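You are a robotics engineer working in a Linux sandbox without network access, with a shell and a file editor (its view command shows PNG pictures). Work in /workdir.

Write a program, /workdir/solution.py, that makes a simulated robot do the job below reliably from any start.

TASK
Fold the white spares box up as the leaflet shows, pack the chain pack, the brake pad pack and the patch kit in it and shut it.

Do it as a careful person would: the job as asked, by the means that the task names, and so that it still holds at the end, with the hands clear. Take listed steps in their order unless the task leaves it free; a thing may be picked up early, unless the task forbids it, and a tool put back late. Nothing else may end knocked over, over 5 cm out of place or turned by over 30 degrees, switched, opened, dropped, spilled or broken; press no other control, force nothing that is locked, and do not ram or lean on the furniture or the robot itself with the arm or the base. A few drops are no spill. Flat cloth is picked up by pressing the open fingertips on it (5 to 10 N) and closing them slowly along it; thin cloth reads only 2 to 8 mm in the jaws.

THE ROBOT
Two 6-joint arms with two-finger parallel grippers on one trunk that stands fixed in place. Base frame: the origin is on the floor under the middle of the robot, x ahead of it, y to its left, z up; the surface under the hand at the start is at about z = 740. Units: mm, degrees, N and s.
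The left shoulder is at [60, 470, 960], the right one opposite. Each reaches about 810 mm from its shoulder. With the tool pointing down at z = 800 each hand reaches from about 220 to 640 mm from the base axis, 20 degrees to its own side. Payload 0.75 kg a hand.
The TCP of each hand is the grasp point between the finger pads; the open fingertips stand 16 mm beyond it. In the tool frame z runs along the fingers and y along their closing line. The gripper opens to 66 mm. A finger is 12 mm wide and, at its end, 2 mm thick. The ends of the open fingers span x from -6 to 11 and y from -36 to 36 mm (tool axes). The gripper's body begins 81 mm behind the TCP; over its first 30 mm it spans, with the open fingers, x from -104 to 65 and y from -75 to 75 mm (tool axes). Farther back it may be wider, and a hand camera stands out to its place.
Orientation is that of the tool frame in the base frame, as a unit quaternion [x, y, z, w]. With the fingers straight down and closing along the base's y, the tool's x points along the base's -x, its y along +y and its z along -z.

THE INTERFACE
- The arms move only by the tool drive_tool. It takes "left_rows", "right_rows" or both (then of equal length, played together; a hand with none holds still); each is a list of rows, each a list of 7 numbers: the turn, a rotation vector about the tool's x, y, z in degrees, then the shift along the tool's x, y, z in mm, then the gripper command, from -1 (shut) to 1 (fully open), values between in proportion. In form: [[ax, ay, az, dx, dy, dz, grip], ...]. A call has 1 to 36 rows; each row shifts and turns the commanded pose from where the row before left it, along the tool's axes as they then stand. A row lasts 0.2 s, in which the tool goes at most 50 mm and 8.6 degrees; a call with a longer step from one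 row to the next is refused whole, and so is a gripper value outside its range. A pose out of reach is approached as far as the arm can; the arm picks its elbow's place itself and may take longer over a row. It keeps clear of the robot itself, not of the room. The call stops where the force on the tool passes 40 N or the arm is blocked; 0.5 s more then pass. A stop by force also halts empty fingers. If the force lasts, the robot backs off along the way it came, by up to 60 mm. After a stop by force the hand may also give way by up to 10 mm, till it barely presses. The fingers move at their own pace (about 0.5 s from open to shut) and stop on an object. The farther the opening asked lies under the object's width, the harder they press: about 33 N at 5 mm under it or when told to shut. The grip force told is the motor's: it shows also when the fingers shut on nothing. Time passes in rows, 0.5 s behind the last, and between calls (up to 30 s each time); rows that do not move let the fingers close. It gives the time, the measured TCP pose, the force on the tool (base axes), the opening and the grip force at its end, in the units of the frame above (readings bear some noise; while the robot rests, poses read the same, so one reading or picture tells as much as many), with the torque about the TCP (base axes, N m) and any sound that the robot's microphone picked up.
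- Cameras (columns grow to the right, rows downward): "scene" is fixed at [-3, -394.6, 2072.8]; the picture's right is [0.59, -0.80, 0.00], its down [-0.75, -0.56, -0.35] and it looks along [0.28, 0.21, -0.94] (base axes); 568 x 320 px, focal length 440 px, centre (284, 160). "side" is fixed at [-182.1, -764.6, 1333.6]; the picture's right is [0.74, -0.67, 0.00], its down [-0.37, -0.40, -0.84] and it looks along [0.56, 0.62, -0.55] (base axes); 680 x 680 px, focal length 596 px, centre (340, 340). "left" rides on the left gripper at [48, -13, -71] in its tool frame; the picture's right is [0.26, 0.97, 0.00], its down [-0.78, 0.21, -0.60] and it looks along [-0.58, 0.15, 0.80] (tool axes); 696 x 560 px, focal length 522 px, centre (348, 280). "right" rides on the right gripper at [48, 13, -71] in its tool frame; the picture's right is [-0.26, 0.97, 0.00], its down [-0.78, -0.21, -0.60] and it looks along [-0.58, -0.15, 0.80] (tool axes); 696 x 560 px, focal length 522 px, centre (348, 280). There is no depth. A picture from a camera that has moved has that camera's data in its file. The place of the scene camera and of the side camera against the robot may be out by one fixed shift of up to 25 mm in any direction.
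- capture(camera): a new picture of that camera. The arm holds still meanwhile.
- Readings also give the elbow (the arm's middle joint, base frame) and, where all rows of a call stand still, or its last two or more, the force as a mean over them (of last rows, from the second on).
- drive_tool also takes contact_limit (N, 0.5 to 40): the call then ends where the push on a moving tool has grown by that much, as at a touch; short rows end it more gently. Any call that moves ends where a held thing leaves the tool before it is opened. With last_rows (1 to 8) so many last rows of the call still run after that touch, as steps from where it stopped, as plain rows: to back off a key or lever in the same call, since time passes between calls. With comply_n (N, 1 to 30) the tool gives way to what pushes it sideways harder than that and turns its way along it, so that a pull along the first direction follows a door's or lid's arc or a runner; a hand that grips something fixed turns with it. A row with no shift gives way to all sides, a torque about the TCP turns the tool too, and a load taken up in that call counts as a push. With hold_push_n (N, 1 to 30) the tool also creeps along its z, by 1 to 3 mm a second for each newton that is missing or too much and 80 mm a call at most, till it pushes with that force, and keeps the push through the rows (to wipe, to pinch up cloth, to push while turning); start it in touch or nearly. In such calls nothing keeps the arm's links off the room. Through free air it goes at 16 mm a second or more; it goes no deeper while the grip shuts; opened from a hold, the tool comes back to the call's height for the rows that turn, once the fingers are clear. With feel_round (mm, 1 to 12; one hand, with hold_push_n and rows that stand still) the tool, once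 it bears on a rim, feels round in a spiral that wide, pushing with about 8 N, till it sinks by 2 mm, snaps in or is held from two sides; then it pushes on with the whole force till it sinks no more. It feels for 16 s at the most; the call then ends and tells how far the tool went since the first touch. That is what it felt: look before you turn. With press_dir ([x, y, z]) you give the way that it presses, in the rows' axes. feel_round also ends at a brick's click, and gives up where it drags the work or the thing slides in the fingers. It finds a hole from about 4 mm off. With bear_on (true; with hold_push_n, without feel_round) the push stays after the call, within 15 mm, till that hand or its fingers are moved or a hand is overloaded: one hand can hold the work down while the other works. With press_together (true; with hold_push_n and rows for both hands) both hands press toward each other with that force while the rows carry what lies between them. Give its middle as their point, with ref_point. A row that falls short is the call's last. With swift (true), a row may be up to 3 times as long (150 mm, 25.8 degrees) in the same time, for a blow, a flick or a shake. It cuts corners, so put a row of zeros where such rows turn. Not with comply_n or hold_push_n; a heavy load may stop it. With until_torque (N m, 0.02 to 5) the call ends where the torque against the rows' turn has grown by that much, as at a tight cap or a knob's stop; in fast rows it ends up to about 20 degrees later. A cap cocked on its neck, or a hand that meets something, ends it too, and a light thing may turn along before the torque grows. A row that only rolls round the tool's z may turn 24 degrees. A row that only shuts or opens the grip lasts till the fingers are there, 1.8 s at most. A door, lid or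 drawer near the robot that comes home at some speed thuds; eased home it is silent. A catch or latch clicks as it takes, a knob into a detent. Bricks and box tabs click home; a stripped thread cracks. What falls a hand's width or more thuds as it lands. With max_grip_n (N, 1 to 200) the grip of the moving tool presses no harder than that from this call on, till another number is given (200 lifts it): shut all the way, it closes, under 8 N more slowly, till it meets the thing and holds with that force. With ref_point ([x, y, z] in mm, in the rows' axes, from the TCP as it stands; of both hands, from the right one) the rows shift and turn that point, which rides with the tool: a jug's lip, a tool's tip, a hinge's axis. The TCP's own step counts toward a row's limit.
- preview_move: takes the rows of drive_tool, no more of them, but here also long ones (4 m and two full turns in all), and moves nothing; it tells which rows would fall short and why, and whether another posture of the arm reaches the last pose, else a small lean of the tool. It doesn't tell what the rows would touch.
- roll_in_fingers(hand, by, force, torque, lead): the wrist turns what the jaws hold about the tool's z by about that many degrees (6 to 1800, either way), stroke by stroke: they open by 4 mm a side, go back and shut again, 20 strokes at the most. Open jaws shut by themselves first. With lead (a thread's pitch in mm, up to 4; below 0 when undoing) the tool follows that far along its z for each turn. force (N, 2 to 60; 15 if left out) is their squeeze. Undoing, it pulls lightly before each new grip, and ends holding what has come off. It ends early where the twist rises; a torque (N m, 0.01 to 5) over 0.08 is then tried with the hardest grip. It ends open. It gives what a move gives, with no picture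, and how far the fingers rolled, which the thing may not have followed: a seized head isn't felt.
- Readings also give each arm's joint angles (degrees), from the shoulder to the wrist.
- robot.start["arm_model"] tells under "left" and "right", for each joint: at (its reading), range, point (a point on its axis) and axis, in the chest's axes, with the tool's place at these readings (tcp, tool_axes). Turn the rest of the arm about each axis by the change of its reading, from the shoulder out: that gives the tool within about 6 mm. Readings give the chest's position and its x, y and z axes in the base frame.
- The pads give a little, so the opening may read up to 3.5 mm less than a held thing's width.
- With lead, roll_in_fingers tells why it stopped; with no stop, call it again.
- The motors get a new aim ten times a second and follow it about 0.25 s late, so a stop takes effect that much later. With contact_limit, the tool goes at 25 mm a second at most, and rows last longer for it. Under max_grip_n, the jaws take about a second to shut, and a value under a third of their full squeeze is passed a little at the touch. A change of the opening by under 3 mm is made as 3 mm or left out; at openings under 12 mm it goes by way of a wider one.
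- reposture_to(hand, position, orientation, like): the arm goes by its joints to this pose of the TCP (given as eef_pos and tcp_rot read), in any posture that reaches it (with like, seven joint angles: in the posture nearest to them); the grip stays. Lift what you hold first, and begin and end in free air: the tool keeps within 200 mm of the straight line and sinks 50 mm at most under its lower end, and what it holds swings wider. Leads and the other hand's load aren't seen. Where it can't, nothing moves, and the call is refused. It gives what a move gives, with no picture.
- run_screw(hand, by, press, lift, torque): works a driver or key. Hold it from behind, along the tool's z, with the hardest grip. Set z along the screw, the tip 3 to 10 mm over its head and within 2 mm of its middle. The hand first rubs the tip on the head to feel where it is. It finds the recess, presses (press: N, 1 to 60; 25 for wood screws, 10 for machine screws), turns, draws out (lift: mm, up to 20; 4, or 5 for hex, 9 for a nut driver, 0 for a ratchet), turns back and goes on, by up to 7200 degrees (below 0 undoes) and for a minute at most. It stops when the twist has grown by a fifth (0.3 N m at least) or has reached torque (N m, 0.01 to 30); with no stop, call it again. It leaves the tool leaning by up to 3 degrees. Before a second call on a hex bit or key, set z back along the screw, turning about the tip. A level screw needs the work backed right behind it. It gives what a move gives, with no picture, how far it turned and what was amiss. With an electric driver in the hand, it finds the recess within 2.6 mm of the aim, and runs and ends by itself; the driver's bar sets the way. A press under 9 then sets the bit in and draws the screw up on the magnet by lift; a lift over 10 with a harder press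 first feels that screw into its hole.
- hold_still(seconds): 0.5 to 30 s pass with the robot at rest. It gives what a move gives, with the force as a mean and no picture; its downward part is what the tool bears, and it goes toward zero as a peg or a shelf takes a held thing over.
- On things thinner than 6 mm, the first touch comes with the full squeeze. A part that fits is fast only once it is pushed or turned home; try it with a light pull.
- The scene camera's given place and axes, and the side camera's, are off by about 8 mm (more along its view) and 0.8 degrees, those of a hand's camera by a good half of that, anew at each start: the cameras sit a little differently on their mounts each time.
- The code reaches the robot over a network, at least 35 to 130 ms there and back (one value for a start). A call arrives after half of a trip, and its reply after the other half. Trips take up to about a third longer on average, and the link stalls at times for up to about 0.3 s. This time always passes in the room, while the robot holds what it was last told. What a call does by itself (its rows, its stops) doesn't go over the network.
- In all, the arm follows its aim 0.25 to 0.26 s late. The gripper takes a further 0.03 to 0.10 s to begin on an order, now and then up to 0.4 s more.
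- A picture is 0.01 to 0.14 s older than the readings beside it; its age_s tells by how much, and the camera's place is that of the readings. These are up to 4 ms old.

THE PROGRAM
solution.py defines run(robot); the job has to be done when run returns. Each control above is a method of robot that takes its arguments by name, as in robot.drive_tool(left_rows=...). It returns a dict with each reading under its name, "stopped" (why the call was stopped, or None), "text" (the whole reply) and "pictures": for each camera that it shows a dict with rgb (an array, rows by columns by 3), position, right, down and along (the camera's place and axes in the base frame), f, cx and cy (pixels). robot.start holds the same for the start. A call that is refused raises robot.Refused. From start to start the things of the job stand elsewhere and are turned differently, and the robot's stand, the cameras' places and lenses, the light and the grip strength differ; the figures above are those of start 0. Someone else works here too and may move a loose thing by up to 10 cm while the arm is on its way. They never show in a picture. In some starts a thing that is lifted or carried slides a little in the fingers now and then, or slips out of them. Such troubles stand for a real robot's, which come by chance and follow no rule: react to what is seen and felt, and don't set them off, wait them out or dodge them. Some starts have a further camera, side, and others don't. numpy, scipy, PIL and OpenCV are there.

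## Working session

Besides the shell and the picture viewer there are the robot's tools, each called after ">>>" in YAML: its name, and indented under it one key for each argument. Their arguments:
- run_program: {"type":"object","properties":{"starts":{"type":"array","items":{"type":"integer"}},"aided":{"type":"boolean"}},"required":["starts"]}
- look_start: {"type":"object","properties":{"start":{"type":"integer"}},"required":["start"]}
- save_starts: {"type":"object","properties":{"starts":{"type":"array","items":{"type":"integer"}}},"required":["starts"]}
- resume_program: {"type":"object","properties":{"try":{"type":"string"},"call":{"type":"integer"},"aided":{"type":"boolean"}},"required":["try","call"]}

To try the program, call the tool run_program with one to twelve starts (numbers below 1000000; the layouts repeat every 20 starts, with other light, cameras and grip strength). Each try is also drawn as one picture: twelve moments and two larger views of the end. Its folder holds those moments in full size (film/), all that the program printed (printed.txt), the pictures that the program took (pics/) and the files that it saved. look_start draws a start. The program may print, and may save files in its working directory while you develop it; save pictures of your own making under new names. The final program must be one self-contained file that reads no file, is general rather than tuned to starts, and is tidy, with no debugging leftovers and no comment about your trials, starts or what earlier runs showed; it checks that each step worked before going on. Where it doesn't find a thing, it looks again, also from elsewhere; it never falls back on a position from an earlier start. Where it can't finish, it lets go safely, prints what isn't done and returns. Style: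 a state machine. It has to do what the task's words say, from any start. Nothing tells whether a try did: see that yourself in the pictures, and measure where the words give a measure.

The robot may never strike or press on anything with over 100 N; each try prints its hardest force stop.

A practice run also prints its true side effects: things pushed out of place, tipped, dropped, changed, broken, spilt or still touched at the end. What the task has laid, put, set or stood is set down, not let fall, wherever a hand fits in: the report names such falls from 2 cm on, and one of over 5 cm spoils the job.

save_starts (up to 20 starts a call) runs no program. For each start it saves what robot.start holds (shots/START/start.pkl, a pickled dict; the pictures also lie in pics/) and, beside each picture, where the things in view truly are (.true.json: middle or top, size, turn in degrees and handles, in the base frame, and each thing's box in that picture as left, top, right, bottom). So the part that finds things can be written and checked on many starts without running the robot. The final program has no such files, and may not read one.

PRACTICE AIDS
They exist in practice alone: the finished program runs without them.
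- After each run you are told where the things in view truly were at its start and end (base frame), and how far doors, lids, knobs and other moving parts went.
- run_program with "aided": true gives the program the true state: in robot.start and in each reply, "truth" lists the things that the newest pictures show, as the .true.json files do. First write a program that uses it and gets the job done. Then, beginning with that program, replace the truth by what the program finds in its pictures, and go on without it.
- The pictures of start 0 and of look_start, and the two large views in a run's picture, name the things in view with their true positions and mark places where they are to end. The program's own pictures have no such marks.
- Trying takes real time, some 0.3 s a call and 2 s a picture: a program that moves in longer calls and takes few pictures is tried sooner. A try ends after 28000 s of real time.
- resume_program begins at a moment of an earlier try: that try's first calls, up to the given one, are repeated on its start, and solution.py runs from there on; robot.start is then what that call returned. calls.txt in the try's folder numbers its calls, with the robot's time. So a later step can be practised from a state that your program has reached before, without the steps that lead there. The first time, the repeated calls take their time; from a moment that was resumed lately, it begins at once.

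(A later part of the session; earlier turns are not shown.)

```bash
cd /workdir/dev; cat f_folds.py
```

```text
# ---------------------------------------------------------------- folding

LOCKING_WAYS = [(abs(slant + 24), -28, 1, slant) for slant in (-20, -24, -28, -32)]


class Folds:
    """The ways of folding a crease and of moving the blank."""

    def __init__(self, lookout):
        self.lookout, self.body, self.sight, self.arms = lookout, lookout.body, lookout.sight, lookout.arms
        self.clicks_due, self.strokes = np.inf, Counter()

    def approach(self, hand, plan, ways, height=100):
        """Picks the easiest way for plan(box, *way), looks from above its first pose, and returns that way."""
        costs = []
        for toll, *way in ways:
            poses = plan(self.sight.box, *way)
            costs.append(toll + self.arms[hand].strain([poses[0].shifted(height * EZ)] + poses))
        if min(costs) == np.inf:
            raise OutOfReach("the place is out of reach")
        way = ways[int(np.argmin(costs))][1:]
        self.cost = f'[{min(costs):.0f} ' + ' '.join(map(str, way)) + ']' #dev
        first = plan(self.sight.box, *way)[0]
        self.body.travel(hand, Pose(first.tip() + height * EZ, first.R, FULL_GAP),
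                         self.sight.headroom() if hand == "right" else SAFE)
        if self.sight.look(hand, least=10) is False:
            raise Setback("the box is not where it was")
        return way

    def over_crease(self, name, plan):
        ways = [(abs(along) / 3 + 4 * abs(slant), along, flip, slant)
                for along in GRASP_AT[name] for flip in (1, -1) for slant in (0, 10, -10)]
        way = self.approach("right", lambda box, *way: plan(Hinge(box, name, *way), bend(box, name)), ways)
        return Hinge(self.sight.box, name, *way), bend(self.sight.box, name)

    def expect(self, name, angle, doubt=10):
        """Takes this as the likely bend of a crease."""
        self.sight.expect(name, angle - bend(self.sight.box, name) + self.sight.box[name], doubt)
        if name == "inner":
            self.sight.loosen("rim", 3)

    def thumb_stroke(self, name):
        """One fingertip pins the parent panel, the other nips the free edge, and the hand rolls about the first.

        On a flat panel that points away from the arm the hand pulls inward as well, which firms the hold on the edge.
        The pull is varied from one stroke to the next.
        """
        arm, work, length = self.arms["right"], self.body.work, LENGTH[name]
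        top, press = 44, 22
        hinge, angle = self.over_crease(name, lambda h, _: [h.thumb(8, LEVEL, FULL_GAP), h.thumb(8, top, 40)])
        margin, aside = (-1.5, 12 + angle / 5) if name == "front" else (4.5, angle / 5)
        inset = min(FULL_GAP - margin - gap_on_edge(length, 0, angle, 0), 11 + angle / 3)
        gap, away = gap_on_edge(length, inset, angle, LEVEL), unit((hinge.origin - SHOULDER["right"]) * (1, 1, 0))
        pulls = (9, 9, 5, 12, 0) if hinge.out @ away > 0.4 else (0, 0, 4)
        pull = pulls[self.strokes[name] % len(pulls)] * (angle < 18 and name != "front")
        self.strokes[name] += 1
        wide = min(FULL_GAP, gap + 5 + angle / 8)
        self.sight.stirred(8, 2)
        self.sight.loosen(name, 12)
        self.body.move("right", hinge.thumb(inset - aside, LEVEL, wide, (70 if name == "front" else 22) + length * sin(angle)),
                       hinge.thumb(inset - aside, LEVEL, wide, 10, pace=12), hinge.thumb(inset, LEVEL, wide, 6, pace=6))
        work("right", hinge.thumb(inset, LEVEL, wide, pace=4), hinge.thumb(inset, LEVEL, wide, press=press))
        press += np.clip(27 - arm.force[2], -8, 10)
        self.body.grip("right", *(hinge.thumb(inset, LEVEL, gap, press=press, pull=pull / 2, grip=grip)
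                                  for grip in (wide, gap - 14)), force=12)
        slid = gap - arm.gap
        log(f's{slid:.0f}F{arm.force[2]:.0f}') #dev
        leans = np.r_[np.linspace(LEVEL, 14, 7)[1:], np.linspace(14, top, 6)[1:]]
        gaps = [gap_on_edge(length, inset, angle, lean) - slid for lean in leans]
        presses = np.interp(leans, (0, 14, top), (press, press - 2, min(press, 26) - 7))
        try:
            work("right", *(hinge.thumb(inset, lean, g, press=force, pull=pull * np.interp(lean, (0, 8, 26), (0.7, 1.1, 1.4)),
                                        grip=max(0, g - 9)) for lean, g, force in zip(leans, gaps, presses)))
            where(self, hinge, name) #dev
        finally:
            top = max(0, hinge.lean_of(arm.aim))
            peak = top + np.degrees(np.arcsin(min(1, (inset - slid) * sin(top) / length + sin(angle))))
            held = arm.squeeze > 5 or angle > 20
            self.expect(name, max(angle, sprung_back(name, peak)) if held else angle + 4)
            inset += pull
            self.body.leave("right", hinge.thumb(inset, top, arm.gap, press=5, grip=arm.gap),
                            *(hinge.thumb(inset, top * (1 - 0.23 * t), arm.gap + (FULL_GAP - arm.gap) * t, press=4)
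                              for t in (0.25, 0.5, 0.75, 1, 1)), hinge.thumb(inset, 0.66 * top, FULL_GAP, 15),
                            hinge.thumb(inset, 5, FULL_GAP, 60), hinge.thumb(inset, 5, FULL_GAP, 150), max_grip_n=200)

    def fold_over(self, name, goal):
        """One fingertip pins the parent panel while the other goes round the crease, behind the raised panel."""
        def plan(hinge, angle):
            inset, path, _ = fold_over_path(LENGTH[name], angle, goal)
            return [hinge.thumb(inset, lean, gap, press=16) for lean, gap in [(0, FULL_GAP)] + path]
        hinge, angle = self.over_crease(name, plan)
        inset, path, peak = fold_over_path(LENGTH[name], angle, goal)
        poses = plan(hinge, angle)
        self.sight.stirred(8, 2.5)
        self.expect(name, max(angle, SET_SHARE * (peak - 10)), 14)
        self.body.move("right", hinge.thumb(inset - 8, 0, FULL_GAP, 60), hinge.thumb(inset - 8, 0, FULL_GAP, 15, pace=15),
                       hinge.thumb(inset, 0, FULL_GAP, 7, pace=6))
        try:
            self.body.work("right", hinge.thumb(inset, 0, FULL_GAP, pace=4), *poses, poses[-1], max_grip_n=200)
            self.body.dwell(9)
            log(f'a{inset:.0f} pk{peak:.0f}'); where(self, hinge, name) #dev
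        finally:
            hand = self.arms["right"].aim
            back = [hinge.thumb(inset, lean, gap, press=8) for lean, gap in path[-2:5:-2] if gap > hand.gap - 3]
            self.body.leave("right", *back, hinge.thumb(inset, min(15, hinge.lean_of(hand)), FULL_GAP, press=4),
                            hinge.thumb(inset, 5, FULL_GAP, 60), hinge.thumb(inset, 5, FULL_GAP, 150))

    def pinch_and_lean(self, name, force):
        """Takes a side wall by its faces, swings it over as far as the hand can lean and presses it further down."""
        radius, steepest, goal = 36, 142, 152

        def held(hinge, angle, gap=0.0, sink=0.0, **options):
            return Pose(hinge.polar(radius, angle) - sink * EZ, hinge.axes(min(angle, steepest) - 90), gap, **options)

        def plan(hinge, angle):
            lean = np.clip(angle - 62, -30, 0)
            tip = hinge.at(LENGTH[name] * cos(angle) + 9 + (LENGTH[name] * sin(angle) - 27) * np.tan(np.radians(lean)), 27)
            arc = [held(hinge, a, sink=4 * min(1, (a - lean - 90) / 40), grip=0, pace=14)
                   for a in np.linspace(lean + 95, steepest, 6)]
            return [Pose(tip, hinge.axes(lean), 50, hinge.outer), held(hinge, lean + 90, pace=5),
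                    held(hinge, lean + 90, sink=2, grip=0)] + arc
        hinge, angle = self.over_crease(name, plan)
        poses = plan(hinge, angle)
        self.sight.stirred(10, 3)
        self.sight.loosen(name, 10)
        self.body.move("right", backed_off(poses[0], 55), backed_off(poses[0], 0, 12))
        self.body.grip("right", *poses[1:3])
        if not 0.8 < self.arms["right"].gap < 6:
            raise Setback(f"the {name} is not between the fingers")
        self.body.work("right", *poses[3:])
        self.body.work("right", held(hinge, goal, grip=0, push=-force * EZ), max_grip_n=6)
        self.body.dwell(14)
        where(self, hinge, name) #dev
        self.sight.expect(name, 88, 5)
        for ear in (name.replace("side", "front ear"), name.replace("side", "back ear")):
            self.sight.expect(ear, self.sight.box[ear] - 13, 10)
        self.body.work("right", *(held(hinge, a, grip=0, pace=14) for a in np.linspace(steepest, 95, 4)),
                       held(hinge, 95, grip=24), max_grip_n=200)
        self.withdraw("right", held(hinge, 95, 24))

    def shove(self, panel, target):
        """Drags the middle of a flat panel to a place by pressing on it."""
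        def plan(box, tilt, spin):
            start = middle_of(box, panel)
            R, shift = leaning("right", start, tilt, spin), np.r_[target[:2] - start[:2], 0]
            return [Pose(start, R, 0), Pose(start, R, 0, push=-12 * EZ),
                    Pose(start + shift, R, 0, push=6 * unit(shift) - 12 * EZ, pace=12), Pose(start + shift, R, 0, push=-3 * EZ)]
        poses = plan(self.sight.box, *self.approach("right", plan, [(tilt + abs(spin) / 10, tilt, spin) for tilt in (0, 15, 28)
                                                                     for spin in (0, 90, -90)]))
        self.body.move("right", poses[0].shifted(10 * EZ))
        shift = poses[-1].tip() - poses[0].tip()
        for name, step in zip("xy", shift):
            self.sight.expect(name, self.sight.box[name] + 0.8 * step, 4 + 0.3 * np.linalg.norm(shift))
        self.sight.stirred(0, 2 + 0.08 * np.linalg.norm(shift))
        self.body.work("right", poses[0].shifted(0, 5), *poses[1:])
        self.lift_off("right")

    def take(self, hand, pose, shut):
        """Slides the open fingers onto a panel and shuts them."""
        self.body.move(hand, backed_off(pose, 45), backed_off(pose, 0, 12))
        self.body.grip(hand, Pose(shut.tip(), shut.R, 14, pace=6), Pose(shut.tip(), shut.R, 14, grip=0))
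        self.arms[hand].aim = shut
        if not 0.8 < self.arms[hand].gap < 7:
            raise Setback("the card is not between the fingers")

    def let_go(self, hand, pose, gap=20):
        self.body.work(hand, pose, Pose(pose.tip(), pose.R, gap, grip=gap))
        self.withdraw(hand, Pose(pose.tip(), pose.R, gap))

    def withdraw(self, hand, pose):
        clear = backed_off(pose, 55)
        self.body.move(hand, clear, Pose(clear.tip() + 60 * EZ, clear.R, FULL_GAP))

    def carry(self, x, y, yaw):
        """Moves the box on the bench by one of its side walls."""
        def plan(box, s, along, flip, slant):
            name = "far side" if s > 0 else "near side"
            def hold(box, **options):
                return pinch(box, name, (s * 126, along), (-s * cos(slant), sin(slant)), flip, **options)
            held = box.but({name: 90 if box[name] > 78 else 80})
            beyond = np.clip(0.12 * (vec(x, y) - box.origin[:2]), -5, 5)
            there = held.but({"x": x + beyond[0], "y": y + beyond[1], "yaw": yaw})
            return [hold(box.but({name: (box[name] + held[name]) / 2}), gap=32), hold(held, grip=0), hold(there, grip=0, pace=12)]
        now, ways = self.sight.box, []
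        for s, along, flip, slant in product((1, -1), (-40, 0, 40), (1, -1), (0, 15, 30)):
            if now["far side" if s > 0 else "near side"] > 55:
                crowding = in_the_way(now, plan(now, s, along, flip, slant)[0])
                ways.append((abs(slant) + abs(along) / 4 + 20 * (along > 0) + 10 * crowding, s, along, flip, slant))
        way = self.approach("right", plan, ways)
        beside, held, there = plan(self.sight.box, *way)
        self.sight.stirred(6, 2)
        self.take("right", beside, held)
        self.sight.loosen("far side" if way[0] > 0 else "near side", 2)
        for name, value, doubt in (("x", x, 8), ("y", y, 8), ("yaw", yaw, 4)):
            self.sight.expect(name, value, doubt)
        self.let_go("right", there, 30)

    def hold_down(self, spot, panel):
        """Leaves the left hand's shut fingertips pressing on a flat panel, its larger camera turned away from the work."""
        def plan(box, tilt, spin):
            tip = box.at(*spot, CARD, panel)
            return [Pose(tip, leaning("left", tip, tilt, spin), 0)]
        ways = [(2 * abs(tilt - 24), tilt, spin) for tilt in (20, 25, 30) for spin in (145, -145)]
        pose, = plan(self.sight.box, *self.approach("left", plan, ways))
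        self.press("left", pose, 12)

    def press(self, hand, pose, force):
        self.body.move(hand, pose.shifted(70 * EZ), pose.shifted(12 * EZ))
        self.sight.stirred(3, 1)
        self.body.work(hand, pose.shifted(0, 5), Pose(pose.tip(), pose.R, pose.gap, push=-force * EZ))
        self.lookout.pressing.add(hand)

    def lift_off(self, hand):
        aim = self.arms[hand].aim
        self.lookout.pressing.discard(hand)
        self.body.move(hand, aim.shifted(8 * EZ, 6), aim.shifted(70 * EZ), Pose(aim.tip() + 130 * EZ, aim.R, FULL_GAP))

    def fold_ear(self, name, goal):
        """Takes an ear by its top edge and turns it well past the right angle, since it springs back."""
        side = PANELS[name][0]
        s, t = (1 if "far" in name else -1), (1 if "front" in name else -1)

        def plan(box, flip):
            def hold(wall, angle, **options):
                return pinch(box.but({side: wall, name: angle}), name, (s * 137, t * (EAR_V + 33)), (-s, 0), flip, **options)
            wall = 89
            return [hold((box[side] + wall) / 2, box[name], gap=30)] + [
                hold(wall, angle, grip=0, pace=20) for angle in np.r_[np.linspace(box[name], goal, 9), 125, 105, 90]]
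        way = self.approach("right", plan, [(0, flip) for flip in (1, -1)])
        beside, *held = plan(self.sight.box, *way)
        self.sight.stirred(6, 2)
        self.sight.loosen(side, 2)
        self.sight.loosen(name, 8)
        self.take("right", beside, held[0])
        self.sight.expect(name, 80, 16)
        self.body.work("right", *held[1:-3])
        self.body.dwell(9)
        log(f'{self.body.robot.T[name]:.0f}') #dev
        self.body.work("right", *held[-3:-1])
        self.let_go("right", held[-1])

    def pin(self, spot, panel, gap, leans, force=16):
        """Leaves the right hand's fingertips pressing on a flat panel, side by side, the hand leaning toward the lid."""
        def plan(box, lean):
            return [Pose(box.but({"front": 0}).at(*spot, CARD, panel), frame(box.v * sin(lean) - EZ * cos(lean), box.u), gap)]
        pose, = plan(self.sight.box, *self.approach("right", plan, [(20 * k, lean) for k, lean in enumerate(leans)]))
        self.press("right", pose, force)

    def lever_inner_wall(self, goal, along):
        """A finger of the left hand goes under the inner wall and levers it over. Dragging it outward bends the rim."""
        def plan(box, flip, slant):
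            hinge, first = Hinge(box, "inner", along, flip, slant), max(0, bend(box, "inner") - 25)
            R, poses = hinge.axes(-41), []
            for angle in np.linspace(first, goal, 11):
                rim, radius = max(angle - 20 - box["inner"], angle / 3), np.interp(angle, (40, goal), (15, 35))
                tip = box.but({"rim": rim, "inner": angle - rim}).at(along, HALF_V + WALL + RIM + radius, 0, "inner")
                gap = FULL_GAP - (40 * min(1, angle / 65) if along else 0)
                push = 10 * min(1, (angle - first) / 60) * (hinge.up * cos(angle - 37) - hinge.out * sin(angle - 37))
                poses.append(Pose(tip, R, gap, hinge.outer, push - 3 * EZ * (angle == 0), pace=8))
            return [poses[0].shifted(54 * hinge.out + 14 * hinge.up), poses[0].shifted(45 * hinge.out, 6)] + poses
        way = self.approach("left", plan, [(abs(slant), flip, slant) for flip in (1, -1) for slant in (0, -10, -20)])
        poses = plan(self.sight.box, *way)
        self.sight.stirred(5, 2)
        self.sight.loosen("inner", 15)
        self.body.move("left", poses[0])
        self.body.work("left", *poses[1:], max_grip_n=200)
        self.body.dwell(1 if along else 8)
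        T = self.body.robot.T; log(f"{T['front']:.0f},{T['rim']:.0f},{T['inner']:.0f}") #dev
        inner = max(18, self.sight.box["inner"] + 4)
        self.sight.expect("rim", SET_SHARE * goal - 12 * bool(along) - inner, 8)
        self.sight.expect("inner", inner, 10)
        self.sight.loosen("front", 2.5)
        self.body.work("left", *poses[-2:-9:-1], backed_off(poses[-8], 50))
        self.lift_off("left")

    def roll_front(self):
        """The left hand pushes the front wall up, turns the inner wall down over the ears and squeezes its tabs home.

        The front wall is kept short of upright meanwhile, since it would cam the ears in under the inner wall.
        """
        def plan(box, along, flip, slant):
            hinge = Hinge(box, "front", along, flip)
            poses = [Pose(box.but({"front": angle}).at(-15, HALF_V + 41, 0, "front"),
                          hinge.axes(np.interp(angle, (35, 65), (-46, -53))), FULL_GAP, hinge.outer, pace=12)
                     for angle in np.linspace(box["front"] - 14, 81, 8)]
            for t in np.linspace(0, 1, 10):
                turned = bend(box, "inner") + (155 - bend(box, "inner")) * t + 40 * t * (1 - t)
                rim = box["rim"] + (90 - box["rim"]) * t
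                rolled, u = box.but({"front": 81 + 5 * t, "rim": rim, "inner": turned - rim}), -15 + (along + 15) * t
                behind = rolled.at(u, HALF_V + 38 - 24 * t, 0, "front")
                across = behind - rolled.at(u, HALF_V + WALL + RIM + 40 + 5 * t, 0, "inner")
                hinge.slant, lean = slant * t, np.degrees(np.arctan2(across @ hinge.up, across @ hinge.out))
                poses.append(Pose(behind, hinge.axes(np.clip(lean, -50, -2)), max(14, np.linalg.norm(across)), hinge.outer,
                                  -6 * t * hinge.up, pace=6))
            return [poses[0].shifted(30 * hinge.out + 12 * hinge.up)] + poses + [astride(hinge, 3, 7, 30)]

        self.pin((0, -10), "base", 36, (26, 18))
        self.clicks_due = self.body.clicks + 2
        way = self.approach("left", plan, LOCKING_WAYS)
        poses = plan(self.sight.box, *way)[:-1]
        self.sight.stirred(8, 3)
        self.body.move("left", poses[0])
        for name, angle in (("front", 50), ("rim", 65), ("inner", 40)):
            self.sight.expect(name, angle, 14)
        self.body.work("left", *poses[1:9], max_grip_n=200)
        show(self, 'a'); log((self.arms["left"].pose().tip(1) - poses[8].tip(1)).round()) #dev
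        self.body.work("left", *poses[9:12])
        show(self, 'b') #dev
        further_back = self.arms["right"].aim.shifted(-84 * self.sight.box.v)
        self.lift_off("right")
        self.press("right", Pose(further_back.tip(), further_back.R, 20), 14)
        self.body.work("left", *poses[12:])
        show(self, 'e') #dev
        if self.arms["left"].gap > 37:
            self.body.work("left", *poses[-2:7:-1])
            raise Setback("the inner wall does not turn down")
        checkpoint(JOB[0], 'turned') #dev
        self.lock_tabs(way)

    def press_tabs_again(self):
        """For a front wall that stays rolled although a tab is not home."""
        def plan(box, *way):
            return [astride(Hinge(box, "front", *way), height, -2, 38) for height in (75, 10)]
        self.pin((0, -94), "back", 20, (26, 18), 14)
        way = self.approach("left", plan, LOCKING_WAYS, 40)
        self.body.move("left", plan(self.sight.box, *way)[0])
        self.sight.stirred(5, 2)
        self.lock_tabs(way)

    def lock_tabs(self, way):
        """With one fingertip on the floor behind the inner wall's edge, squeezes and rocks until both tabs click home.

        Leaning out lifts the tabs over the floor, leaning in keeps the inner wall off the ears. Later rounds pull as well.
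        """
        arm, work, pin = self.arms["left"], self.body.work, self.arms["right"].aim
        hinge = Hinge(self.sight.box, "front", *way)
        try:
            for attempt in range(3):
                work("left", astride(hinge, 10, -2, 38, pace=5), astride(hinge, 4, 4, 41, pace=3),
                     *[astride(hinge, 4, 4, 41, push=-12 * EZ)] * 2, astride(hinge, 4, 6, 32, pace=3, push=-10 * EZ),
                     *[astride(hinge, 3, 6, 24, grip=0, pace=3, push=-10 * EZ)] * 2)
                show(self, 1) #dev
                for turn, (lean, press) in enumerate(((-14, 6), (7, 16)) * 7):
                    pull = 12 * hinge.out * (turn % 8 > 4 or attempt > 0)
                    self.body.together({"left": [astride(hinge, 2, lean, arm.gap, grip=0, push=pull - press * EZ, pace=6)],
                                        "right": [Pose(pin.tip(), pin.R, pin.gap, push=-pull - 18 * EZ)]}, touching=True)
                    show(self, lean) #dev
                    if self.tabs_home():
                        break
                self.body.together({"left": [astride(hinge, 4, 0, arm.gap, grip=0, pace=6)], "right": [pin]}, touching=True)
                if self.tabs_home():
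                    break
        finally:
            if self.tabs_home():
                locked = ("front", "far side", "near side", "far front ear", "near front ear")
                self.sight.assume([(name, 89.6, 0.7) for name in locked] + [("rim", 83.5, 1), ("inner", 96, 1)])
            else:
                self.sight.either(("front", "rim", "inner"), (50, 65, 40, 14), (88, 78, 92, 3))
        self.let_go("left", astride(hinge, 6, 0, arm.gap, grip=0), arm.gap + 14)
        self.lift_off("right")

    def tabs_home(self):
        return self.body.clicks >= self.clicks_due

    def lift_lid(self):
        """Takes the flap by its faces and lifts the lid off the bench, far enough for it to stay clear."""
        def plan(box, flip, slant):
            def hold(angle, **options):
                return pinch(swung(box, angle), "flap", (0, FLAP_V - 24), (sin(slant), cos(slant)), flip, **options)
            first = box["back"] + box["lid"]
            return [hold(first, gap=32)] + [hold(angle, grip=0, pace=14) for angle in np.linspace(first, 62, 12)]
        ways = [(2 * abs(slant), flip, slant) for flip in (1, -1) for slant in (0, 15, -15)]
        beside, *held = plan(self.sight.box, *self.approach("right", plan, ways))
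        self.sight.stirred(4, 2)
        self.take("right", beside, held[0])
        self.sight.expect("back", 18, 8)
        self.sight.expect("lid", 1, 3)
        self.sight.loosen("flap", 3)
        self.body.work("right", *held[1:])
        self.body.dwell(10)
        self.body.work("right", *held[-2:4:-1])
        self.let_go("right", held[4], 30)

    def raise_lid(self):
        """A finger goes under the lid and swings it up, until the back wall has stood upright for a while."""
        def plan(box, flip, slant):
            hinge = Hinge(box, "back", 0, flip, slant)
            first = max(0, box["back"] + box["lid"] - 9)
            arc = [swung(box, angle).at(0, FLAP_V + 18, 0, "lid") for angle in np.linspace(first, 106, 14)]
            poses = [Pose(point, hinge.axes(-41), FULL_GAP, hinge.outer, pace=11) for point in arc]
            return [backed_off(poses[0], 55)] + poses
        ways = [(abs(slant), flip, slant) for flip in (1, -1) for slant in (0, 15, -15)]
        poses = plan(self.sight.box, *self.approach("right", plan, ways))
        self.body.move("right", poses[0])
        self.sight.expect("back", 35, 10)
        self.sight.expect("lid", 3, 6)
        self.sight.loosen("flap", 4)
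        for name in ("far back ear", "near back ear"):
            self.sight.expect(name, max(89.5, self.sight.box[name]), 2)
        self.sight.stirred(4, 2)
        self.body.work("right", *poses[1:], max_grip_n=200)
        self.body.dwell(10)
        T = self.body.robot.T; log(f"{T['back']:.0f},{T['lid']:.0f},{T['flap']:.0f}/y{T['y']:.0f}", self.arms['right'].force.round()[1:]) #dev
        self.body.work("right", *poses[-2:-11:-1])
        self.withdraw("right", poses[-10])

    def shut_lid(self):
        """The right fingertips push the lid up from behind and down onto the box, while the left ones guide its flap in.

        A lid whose crease is bent already is pushed at its foot first, so that the back wall leads.
        """
        def on_lid(box, lean, turn, radius=115, **options):
            R = rot(EZ, turn) @ frame(box.v * sin(lean) - EZ * cos(lean), box.u)
            return Pose(box.at(0, -HALF_V - WALL - radius, 0, "lid"), R, 30, **options)

        def swing(box, *way):
            if box["lid"] < 20:
                arc = [on_lid(swung(box, angle), *way, pace=14) for angle in np.linspace(box["back"] + box["lid"] - 9, 156, 14)]
            else:
                arc = [on_lid(box.but({"back": np.interp(t, (0, 0.5), (box["back"] - 9, 91)),
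                                       "lid": box["lid"] + (66 - box["lid"]) * min(1, 1.3 * t)}),
                              *way, np.interp(t, (0.5, 1), (12, 115)), pace=10) for t in np.linspace(0, 1, 13)]
            return [arc[0].shifted(-75 * box.v)] + arc

        def on_flap(box, lean, push=0.0):
            return Pose(box.at(0, FLAP_V - 37, 0, "flap"), frame(-box.v * sin(lean) - EZ * cos(lean), -box.u), 30,
                        push=-push * box.v, pace=5)

        def guide(box, lean):
            arc = [on_flap(box.but({"lid": box["lid"] - t, "flap": box["flap"] + (108 - box["flap"]) * t}), lean, 4 * t)
                   for t in np.linspace(0, 1, 5)]
            return [arc[0].shifted(14 * box.v + 10 * EZ)] + arc
        def show(k): T = self.body.robot.T; log(f"{k}:{T['back']:.0f},{T['lid']:.0f},{T['flap']:.0f}/y{T['y']:.0f}") #dev
        ways = [(2 * abs(lean - 54) + abs(turn), lean, turn) for lean in (54, 48) for turn in (0, -15)]
        way = self.approach("right", swing, ways)
        poses, creases, flap = swing(self.sight.box, *way), ("back", "lid", "flap"), self.sight.box["flap"]
        sprung_open = [(back, lid, flap, 7) for back, lid in ((48, 20), (52, 46), (68, 56), (86, 72))]
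        self.body.move("right", poses[0])
        self.sight.stirred(3, 1.5)
        try:
            self.body.work("right", *poses[1:], max_grip_n=200)
            self.sight.assume([("back", 89.5, 1.5), ("lid", 66, 2.5)])
            show(1) #dev
            lean, = self.approach("left", guide, [(abs(lean - 32), lean) for lean in (32, 38)], 70)
            box = self.sight.box
            log(shorten(errors_of(JOB[0], .3))) #dev
            poses, entered = guide(box, lean), on_flap(swung(box, 163).but({"flap": 108}), lean, 4)
            lowered = [on_lid(swung(box, 163), *way, pace=4), on_lid(swung(box, 171), *way, push=-4 * EZ, pace=4)]
            self.body.move("left", poses[0])
            self.body.work("left", *poses[1:])
            show(2) #dev
            self.body.together({"left": [entered, entered.shifted(3 * box.v - 4 * EZ)], "right": lowered}, touching=True)
            show(3) #dev
            self.body.move("left", entered.shifted(25 * box.v + 5 * EZ, 8), entered.shifted(45 * box.v + 70 * EZ))
            self.body.work("right", on_lid(swung(box, 180), *way, pace=5), on_lid(swung(box, 180), *way, push=-3 * EZ))
            self.body.dwell(15)
            show(4) #dev
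            self.lift_off("right")
        finally:
            self.sight.stirred(8, 2)
            self.sight.either(creases, (87.5, 92, 87, 2.5), *sprung_open)
```

```bash
cd /workdir/dev; cat c_motion.py e_hinge.py
```

```text
# ---------------------------------------------------------------- moving the arms

STIFFNESS = vec(1.6, 4.6, 3.9, 0.8, 1.1, 0.75)              # N m for a degree of each joint
LAG_BAND = vec(0.3, 0.63, 0.47, 0.18, 0.16, 0.3)            # degrees by which friction holds a joint back
STAND_X, STAND_TOP = 176.0, 848.0                           # the robot's own stand, with a margin
BOARD_Y, PACK_TOP = -15.0, 769.0                            # the packs lie to the left of this
NO_PUSH = np.zeros(3)
GRIPPER_BODY = {hand: np.vstack(gripper_parts(hand, 0)[4:]) for hand in HANDS}


class Setback(Exception):
    """A step went wrong in a way that a new look and a new try may mend."""


class OutOfReach(Setback):
    """An arm can't get to where it is needed."""


class Pose:
    """A gripper pose, given by the place of one fingertip (finger -1 or 1) or of the point between them (0).

    `push` is the force that this point is to exert, `grip` the opening asked for where it isn't `gap`,
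    and `pace` the millimetres of a row on the way here.
    """

    def __init__(self, tip, R, gap, finger=0, push=NO_PUSH, grip=None, pace=25.0):
        lever = R @ (TIP + EY * finger * gap / 2)
        self.tcp, self.R, self.gap, self.pace = tip - lever, R, gap, pace
        self.wrench = np.r_[push, np.cross(lever, push)]
        self.grip = gap if grip is None else grip
        self.sudden = grip is not None

    def tip(self, finger=0):
        return self.tcp + self.R @ (TIP + EY * finger * self.gap / 2)

    def shifted(self, shift, pace=25.0):
        return Pose(self.tip() + shift, self.R, self.gap, grip=self.grip if self.sudden else None, pace=pace)

    def rows_from(self, start):
        turn = np.linalg.norm(to_rotvec(start.R.T @ self.R))
        return max(1, int(np.ceil(max(np.linalg.norm(self.tcp - start.tcp) / self.pace, turn / min(self.pace / 2, 6.5),
                                      np.linalg.norm((self.wrench - start.wrench)[:3]) / 6) - 1e-6)))

    def steps_from(self, start, count):
        turn = to_rotvec(start.R.T @ self.R)
        for t in np.arange(1, count + 1) / count:
            yield (start.tcp + (self.tcp - start.tcp) * t, start.R @ from_rotvec(turn * t),
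                   start.wrench + (self.wrench - start.wrench) * t,
                   self.grip if self.sudden or start.sudden else start.grip + (self.grip - start.grip) * t)


def sag(hand, q):
    """The degrees by which each joint has to be asked for more, for the arm's own weight."""
    p, R, points, axes = chain(hand, q)
    weights = ((points[2], 4.9, 2), (points[3], 3.7, 3), (p - 115 * R[:, 2], 4.9, 6))
    return sum(w * (np.cross(at - points, EZ) * axes).sum(1) * (np.arange(6) < joints)
               for at, w, joints in weights) / 1000 / STIFFNESS


class Arm:
    """One arm: what it reads, where it truly is and what it has been told."""

    def __init__(self, hand, readings):
        self.hand = hand
        self.offset, self.bias = np.zeros(6), np.zeros(6)
        self.read(readings)
        self.restart(self.read_pose)

    def read(self, readings):
        hand = self.hand
        self.read_pose = vec(*readings[hand + "_eef_pos"]), Rotation.from_quat(readings[hand + "_tcp_rot"]).as_matrix()
        self.read_q = np.delete(vec(*readings[hand + "_joint angles"]), 2)
        self.gap, self.squeeze = readings[hand + "_finger_gap"], readings[hand + "_grip_force"]
        self.force = vec(*readings[hand + "_wrist_force"])

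    def restart(self, told):
        self.told = told
        self.aim, self.lag = self.pose(), np.zeros(6)

    @property
    def q(self):
        return self.read_q + self.offset

    def pose(self):
        p, R = chain(self.hand, self.q)[:2]
        return Pose(p + R @ TIP, R, self.gap)

    def recalibrate(self, offset):
        """Takes new joint offsets; the pose last aimed at moves with them, since the arm doesn't."""
        (p0, R0), (p1, R1) = (chain(self.hand, self.read_q + o)[:2] for o in (self.offset, offset))
        self.aim.tcp, self.aim.R = self.aim.tcp + p1 - p0, R1 @ R0.T @ self.aim.R
        self.offset = offset.copy()

    def follow(self, poses, q=None):
        """The joint angles along these poses, or None where the arm can't go through them."""
        path = []
        for start, end in zip(poses[:1] + poses, poses):
            count = 1 + int(np.linalg.norm(to_rotvec(start.R.T @ end.R)) / 6)
            for tcp, R, _, _ in end.steps_from(start, count):
                q = joints_for(self.hand, tcp, R, q)
                if q is None or (path and abs(q - path[-1]).max() > 45):
                    return None
                parts = GRIPPER_BODY[self.hand] @ R.T + tcp
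                floor = np.where(parts[:, 0] < STAND_X, STAND_TOP, np.where(parts[:, 1] > BOARD_Y, PACK_TOP + 6, BENCH + 4))
                if (parts[:, 2] < floor).any():
                    return None
                path.append(q)

    def strain(self, poses):
        """How awkward these poses are: the wrist's travel, its nearness to its limits and the arm's stretch."""
        path = self.follow(poses)
        if path is None:
            return np.inf
        return (abs(np.diff(path[:, 3:], axis=0)).sum() / 3 + 8 * max(0, 15 - abs(path[:, 4]).min())
                + 3 * max(0, abs(path[:, [3, 5]]).max() - 150) + 3 * max(0, 45 - path[:, 2].min()))

    def rows(self, steps):
        """Rows of drive_tool for these steps, allowing for the joints' offsets, friction and give."""
        q, lag, (p, R), rows = self.q, self.lag, self.told, []
        moved = np.zeros(6)
        for tcp, axes, wrench, grip in steps:
            goal = joints_for(self.hand, tcp, axes, q)
            if goal is None:
                raise OutOfReach("a pose is out of reach")
            change = goal - q
            moved = np.where(change * moved > 0, moved, 0) + change
            lag = np.clip(lag + 4 * change, -LAG_BAND, LAG_BAND)
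            give = jacobian(self.hand, goal).T @ (wrench * np.repeat((np.degrees(1), 1), 3)) / 1000 / STIFFNESS
            q = goal
            told_q = goal - self.offset + sag(self.hand, goal) + self.bias + lag + give
            to_p, to_R = chain(self.hand, told_q)[:2]
            turn, shift = to_rotvec(R.T @ to_R), R.T @ (to_p - p)
            turn, shift = (a * min(1, most / max(np.linalg.norm(a), 1e-9)) for a, most in ((turn, 8.5), (shift, 49)))
            rows.append([float(a) for a in (*turn, *shift, np.clip(2 * grip / FULL_GAP - 1, -1, 1))])
            p, R = p + R @ shift, R @ from_rotvec(turn)
        return rows, ((p, R), told_q, lag, moved)

    def settle(self, plan, touching):
        """Notes what was told, and learns from where the arm came to rest in free air."""
        self.told, told_q, self.lag, moved = plan
        if not touching:
            LAGS.append((self.hand, self.q, told_q - self.read_q - sag(self.hand, self.q), moved, self.bias, self.force)) #dev
            lag = told_q - self.read_q - sag(self.hand, self.q) - self.bias
            surprise = np.where(abs(moved) > 1.0, 0.4 * (lag - self.lag), lag - lag.clip(-LAG_BAND, LAG_BAND))
            bias = np.clip(self.bias + surprise, -1.5, 1.5)
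            self.lag, self.bias = np.clip(lag + self.bias - bias, -LAG_BAND, LAG_BAND), bias


class Body:
    """Both arms, and the calls that move them."""

    def __init__(self, robot):
        self.robot = robot
        self.arms = {hand: Arm(hand, robot.start) for hand in HANDS}
        self.clicks = 0

    def note(self, reply):
        for arm in self.arms.values():
            arm.read(reply)
        self.clicks += sum(line.count("click") for line in reply["text"].split("\n") if "heard" in line)

    def dwell(self, seconds):
        self.note(self.robot.hold_still(seconds=seconds))

    def grip(self, hand, *poses, force=200):
        """Shuts the fingers in these poses and waits till they bear on something or have come to rest."""
        arm = self.arms[hand]
        self.work(hand, *poses, max_grip_n=force)
        before = np.inf
        while arm.squeeze < 5 and before - arm.gap > 0.3:
            before = arm.gap
            self.dwell(0.5)

    def anchor(self, hand):
        """Tells an arm in free air to go where it is, so that its command is known."""
        arm = self.arms[hand]
        p, R = chain(hand, arm.read_q + sag(hand, arm.q))[:2]
        self.note(self.robot.reposture_to(hand=hand, position=p.tolist(), like=np.insert(arm.read_q, 2, 0).tolist(),
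                                          orientation=Rotation.from_matrix(R).as_quat().tolist()))
        arm.restart((p, R))

    def play(self, steps, aims, touching, harmless, options):
        """Runs the steps in calls of drive_tool. A stop that reads as `harmless` ends a call but not the move."""
        while any(steps.values()):
            plans = {hand: self.arms[hand].rows(steps[hand][:36]) for hand in steps}
            reply = self.robot.drive_tool(**{hand + "_rows": rows for hand, (rows, _) in plans.items()}, **options)
            self.note(reply)
            done = 36
            if reply["stopped"] or "out of reach" in reply["text"]:
                for hand in steps:
                    self.arms[hand].restart(self.arms[hand].read_pose)
                pause = re.search(rf"row (\d+).*({harmless})", reply["stopped"] or "")
                if not pause or not touching:
                    log(*(l[:200] for l in reply["text"].split("\n") if "reach" in l)) #dev
                    raise Setback(reply["stopped"]) if reply["stopped"] else OutOfReach("a pose is out of reach")
                done = int(pause[1])
                log(f'({pause[2]})') #dev
            else:
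                for hand, (_, plan) in plans.items():
                    self.arms[hand].settle(plan, touching)
            steps = {hand: rest[done:] for hand, rest in steps.items()}
        for hand, aim in aims.items():
            self.arms[hand].aim = copy.copy(aim)

    def together(self, paths, touching=False, harmless="left the tool", **options):
        """Moves the hands straight from pose to pose, in step."""
        steps, aims = {hand: [] for hand in paths}, {hand: self.arms[hand].aim for hand in paths}
        for poses in zip(*paths.values()):
            count = max(pose.rows_from(aims[hand]) for hand, pose in zip(paths, poses))
            for hand, pose in zip(paths, poses):
                steps[hand] += pose.steps_from(aims[hand], count)
                aims[hand] = pose
        self.play(steps, aims, touching, harmless, options)

    def move(self, hand, *poses, **options):
        self.together({hand: poses}, **options)

    def work(self, hand, *poses, **options):
        """Moves in touch with card, which may spring out of the fingers meanwhile."""
        self.together({hand: poses}, touching=True, **options)

    def leave(self, hand, *poses, **options):
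        """Moves out of touch. The joints' friction may set off a stop by force on the way, and the move goes on after it."""
        self.work(hand, *poses, harmless="left the tool|force", **options)

    def travel(self, hand, pose, height):
        """Goes to a pose by way of a height, turning the joints evenly in between."""
        arm = self.arms[hand]
        start, end = (p.shifted(EZ * max(0, height - p.tip()[2]), 35) for p in (arm.aim, pose))
        q0, q1 = arm.follow([start], arm.q), arm.follow([end])
        if q0 is None or q1 is None:
            raise OutOfReach("a pose is out of reach")
        way = [arm.aim, start]
        for t in np.linspace(0, 1, 2 + int(abs(q1 - q0).max() / 5))[1:]:
            p, R = chain(hand, (q0 + (q1 - q0) * t)[0])[:2]
            tip = p + R @ TIP
            way.append(Pose(np.r_[tip[:2], max(tip[2], height)], R, pose.gap, grip=pose.grip, pace=40))
        self.move(hand, *way[1:], pose)


# ---------------------------------------------------------------- working a crease

LENGTH = {"far side": 53.5, "near side": 53.5, "far wing": 45.2, "near wing": 45.2, "flap": 46.0, "inner": 55.4,
          "front": 61.0}
GRASP_AT = {"far side": (0, 30, -30), "near side": (0, 30, -30), "far wing": (17,), "near wing": (-17,),
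            "flap": (0, 30, -30), "inner": (0,), "front": (0,)}
SET_SHARE = 0.6                 # of the angle at which a crease is held for some seconds, this much stays
LEVEL = -2.8                    # the lean at which one open fingertip stands on card and the other on the bench


def sprung_back(name, peak):
    return max(0.0, 0.577 * (peak - 14.8 * len(creases_of(name))))


class Hinge:
    """The plane across a crease: `out` along the unfolded panel, `up` from its parent, `along` the crease."""

    def __init__(self, box, name, along=0.0, flip=1, slant=0.0):
        first = creases_of(name)[0]
        point, self.axis = box.crease(first)
        self.up = box.placed[PANELS[first][0]][0][:, 2]
        self.out = np.cross(self.up, self.axis)
        self.origin = point + self.axis * along + self.out * (RIM / 2 if name == "inner" else 0)
        self.outer, self.inner, self.slant = flip, -flip, slant

    def at(self, out, up):
        return self.origin + self.out * out + self.up * up

    def polar(self, radius, angle):
        return self.at(radius * cos(angle), radius * sin(angle))

    def axes(self, lean):
        """Fingers that close across the crease, the hand leaning toward the parent by this angle."""
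        across = self.out * cos(lean) + self.up * sin(lean)
        return rot(across, self.slant) @ frame(self.out * sin(lean) - self.up * cos(lean), self.outer * across)

    def lean_of(self, pose):
        return np.degrees(np.arctan2(pose.R[:, 2] @ self.out, -pose.R[:, 2] @ self.up))

    def thumb(self, inset, lean, gap, height=0.0, press=0.0, pull=0.0, **options):
        """The inner fingertip on the parent panel, this far from the crease."""
        return Pose(self.at(-inset, CARD / 2 + height), self.axes(lean), gap, self.inner,
                    -self.up * press - self.out * pull, **options)


def astride(hinge, height, lean, gap, **options):
    """The outer fingertip on an upright wall's outside, this high over its crease."""
    return Pose(hinge.at(CARD / 2, height), hinge.axes(lean), gap, hinge.outer, **options)


def gap_on_edge(length, inset, angle, lean):
    """The opening at which the outer finger keeps the hold that it took on the edge of a panel at this angle."""
    depth = length * sin(angle)
    across = depth + inset * sin(lean)
    return inset * cos(lean) + np.sqrt(max(0.0, length ** 2 - across ** 2)) - 0.1 * depth


def fold_over_path(length, angle, goal):
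    """The thumb's inset, and the leans and openings that take the outer fingertip round the crease toward the goal."""
    inset = min(length + 5, FULL_GAP - 5.5 - length * (cos(angle) - 0.1 * sin(angle)))
    first, last = FULL_GAP - inset, np.clip(0.55 * inset, 17, 26)
    path, peak = [], angle
    for turn in np.linspace(0, goal, 17)[1:]:
        radius = first + (last - first) * min(1, turn / 90)
        tip = vec(inset + radius * cos(turn) + CARD / 2 * sin(turn), radius * sin(turn) - CARD / 2 * (1 + cos(turn)))
        lean, gap = np.degrees(np.arctan2(tip[1], tip[0])), min(FULL_GAP, np.linalg.norm(tip))
        edge = vec(inset + length * cos(turn), length * sin(turn))
        if lean > 48 or gap < 14 or edge @ (cos(lean) - 0.1 * sin(lean), sin(lean) + 0.1 * cos(lean)) < 2:
            break
        path.append((lean, gap))
        peak = turn
    return inset, path, peak


def swung(box, angle):
    """The box with its lid swung up by this angle: the back wall takes most of it until it stands upright."""
    lid = max(angle - 90, angle / 5.5)
    return box.but({"back": angle - lid, "lid": lid})


def pinch(box, panel, spot, toward, flip, gap=0.0, sink=0.0, **options):
    """A finger on each face of a panel, their tips at a spot of the flat blank and pointing `toward` in its plane."""
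    R = box.placed[panel][0]
    return Pose(box.at(*spot, CARD / 2, panel) - sink * EZ, frame(R @ vec(*toward, 0), flip * R[:, 2]), gap, **options)


def in_the_way(box, pose):
    """How many points of the box's edges lie within the gripper's body."""
    points = (place(box, EDGE_PANEL, EDGE_FLAT) - pose.tcp) @ pose.R
    return ((points > (-110, -80, -230)) & (points < (70, 80, -55))).all(1).sum()


def backed_off(pose, distance, pace=25.0):
    return pose.shifted(-distance * pose.R[:, 2], pace)


def leaning(hand, tip, tilt, spin=0.0):
    """Fingers that point down and, by this tilt, away from the hand's shoulder."""
    away = unit((tip - SHOULDER[hand]) * (1, 1, 0))
    return frame(away * sin(tilt) - EZ * cos(tilt), np.cross(EZ, away)) @ rot(EZ, spin)
```

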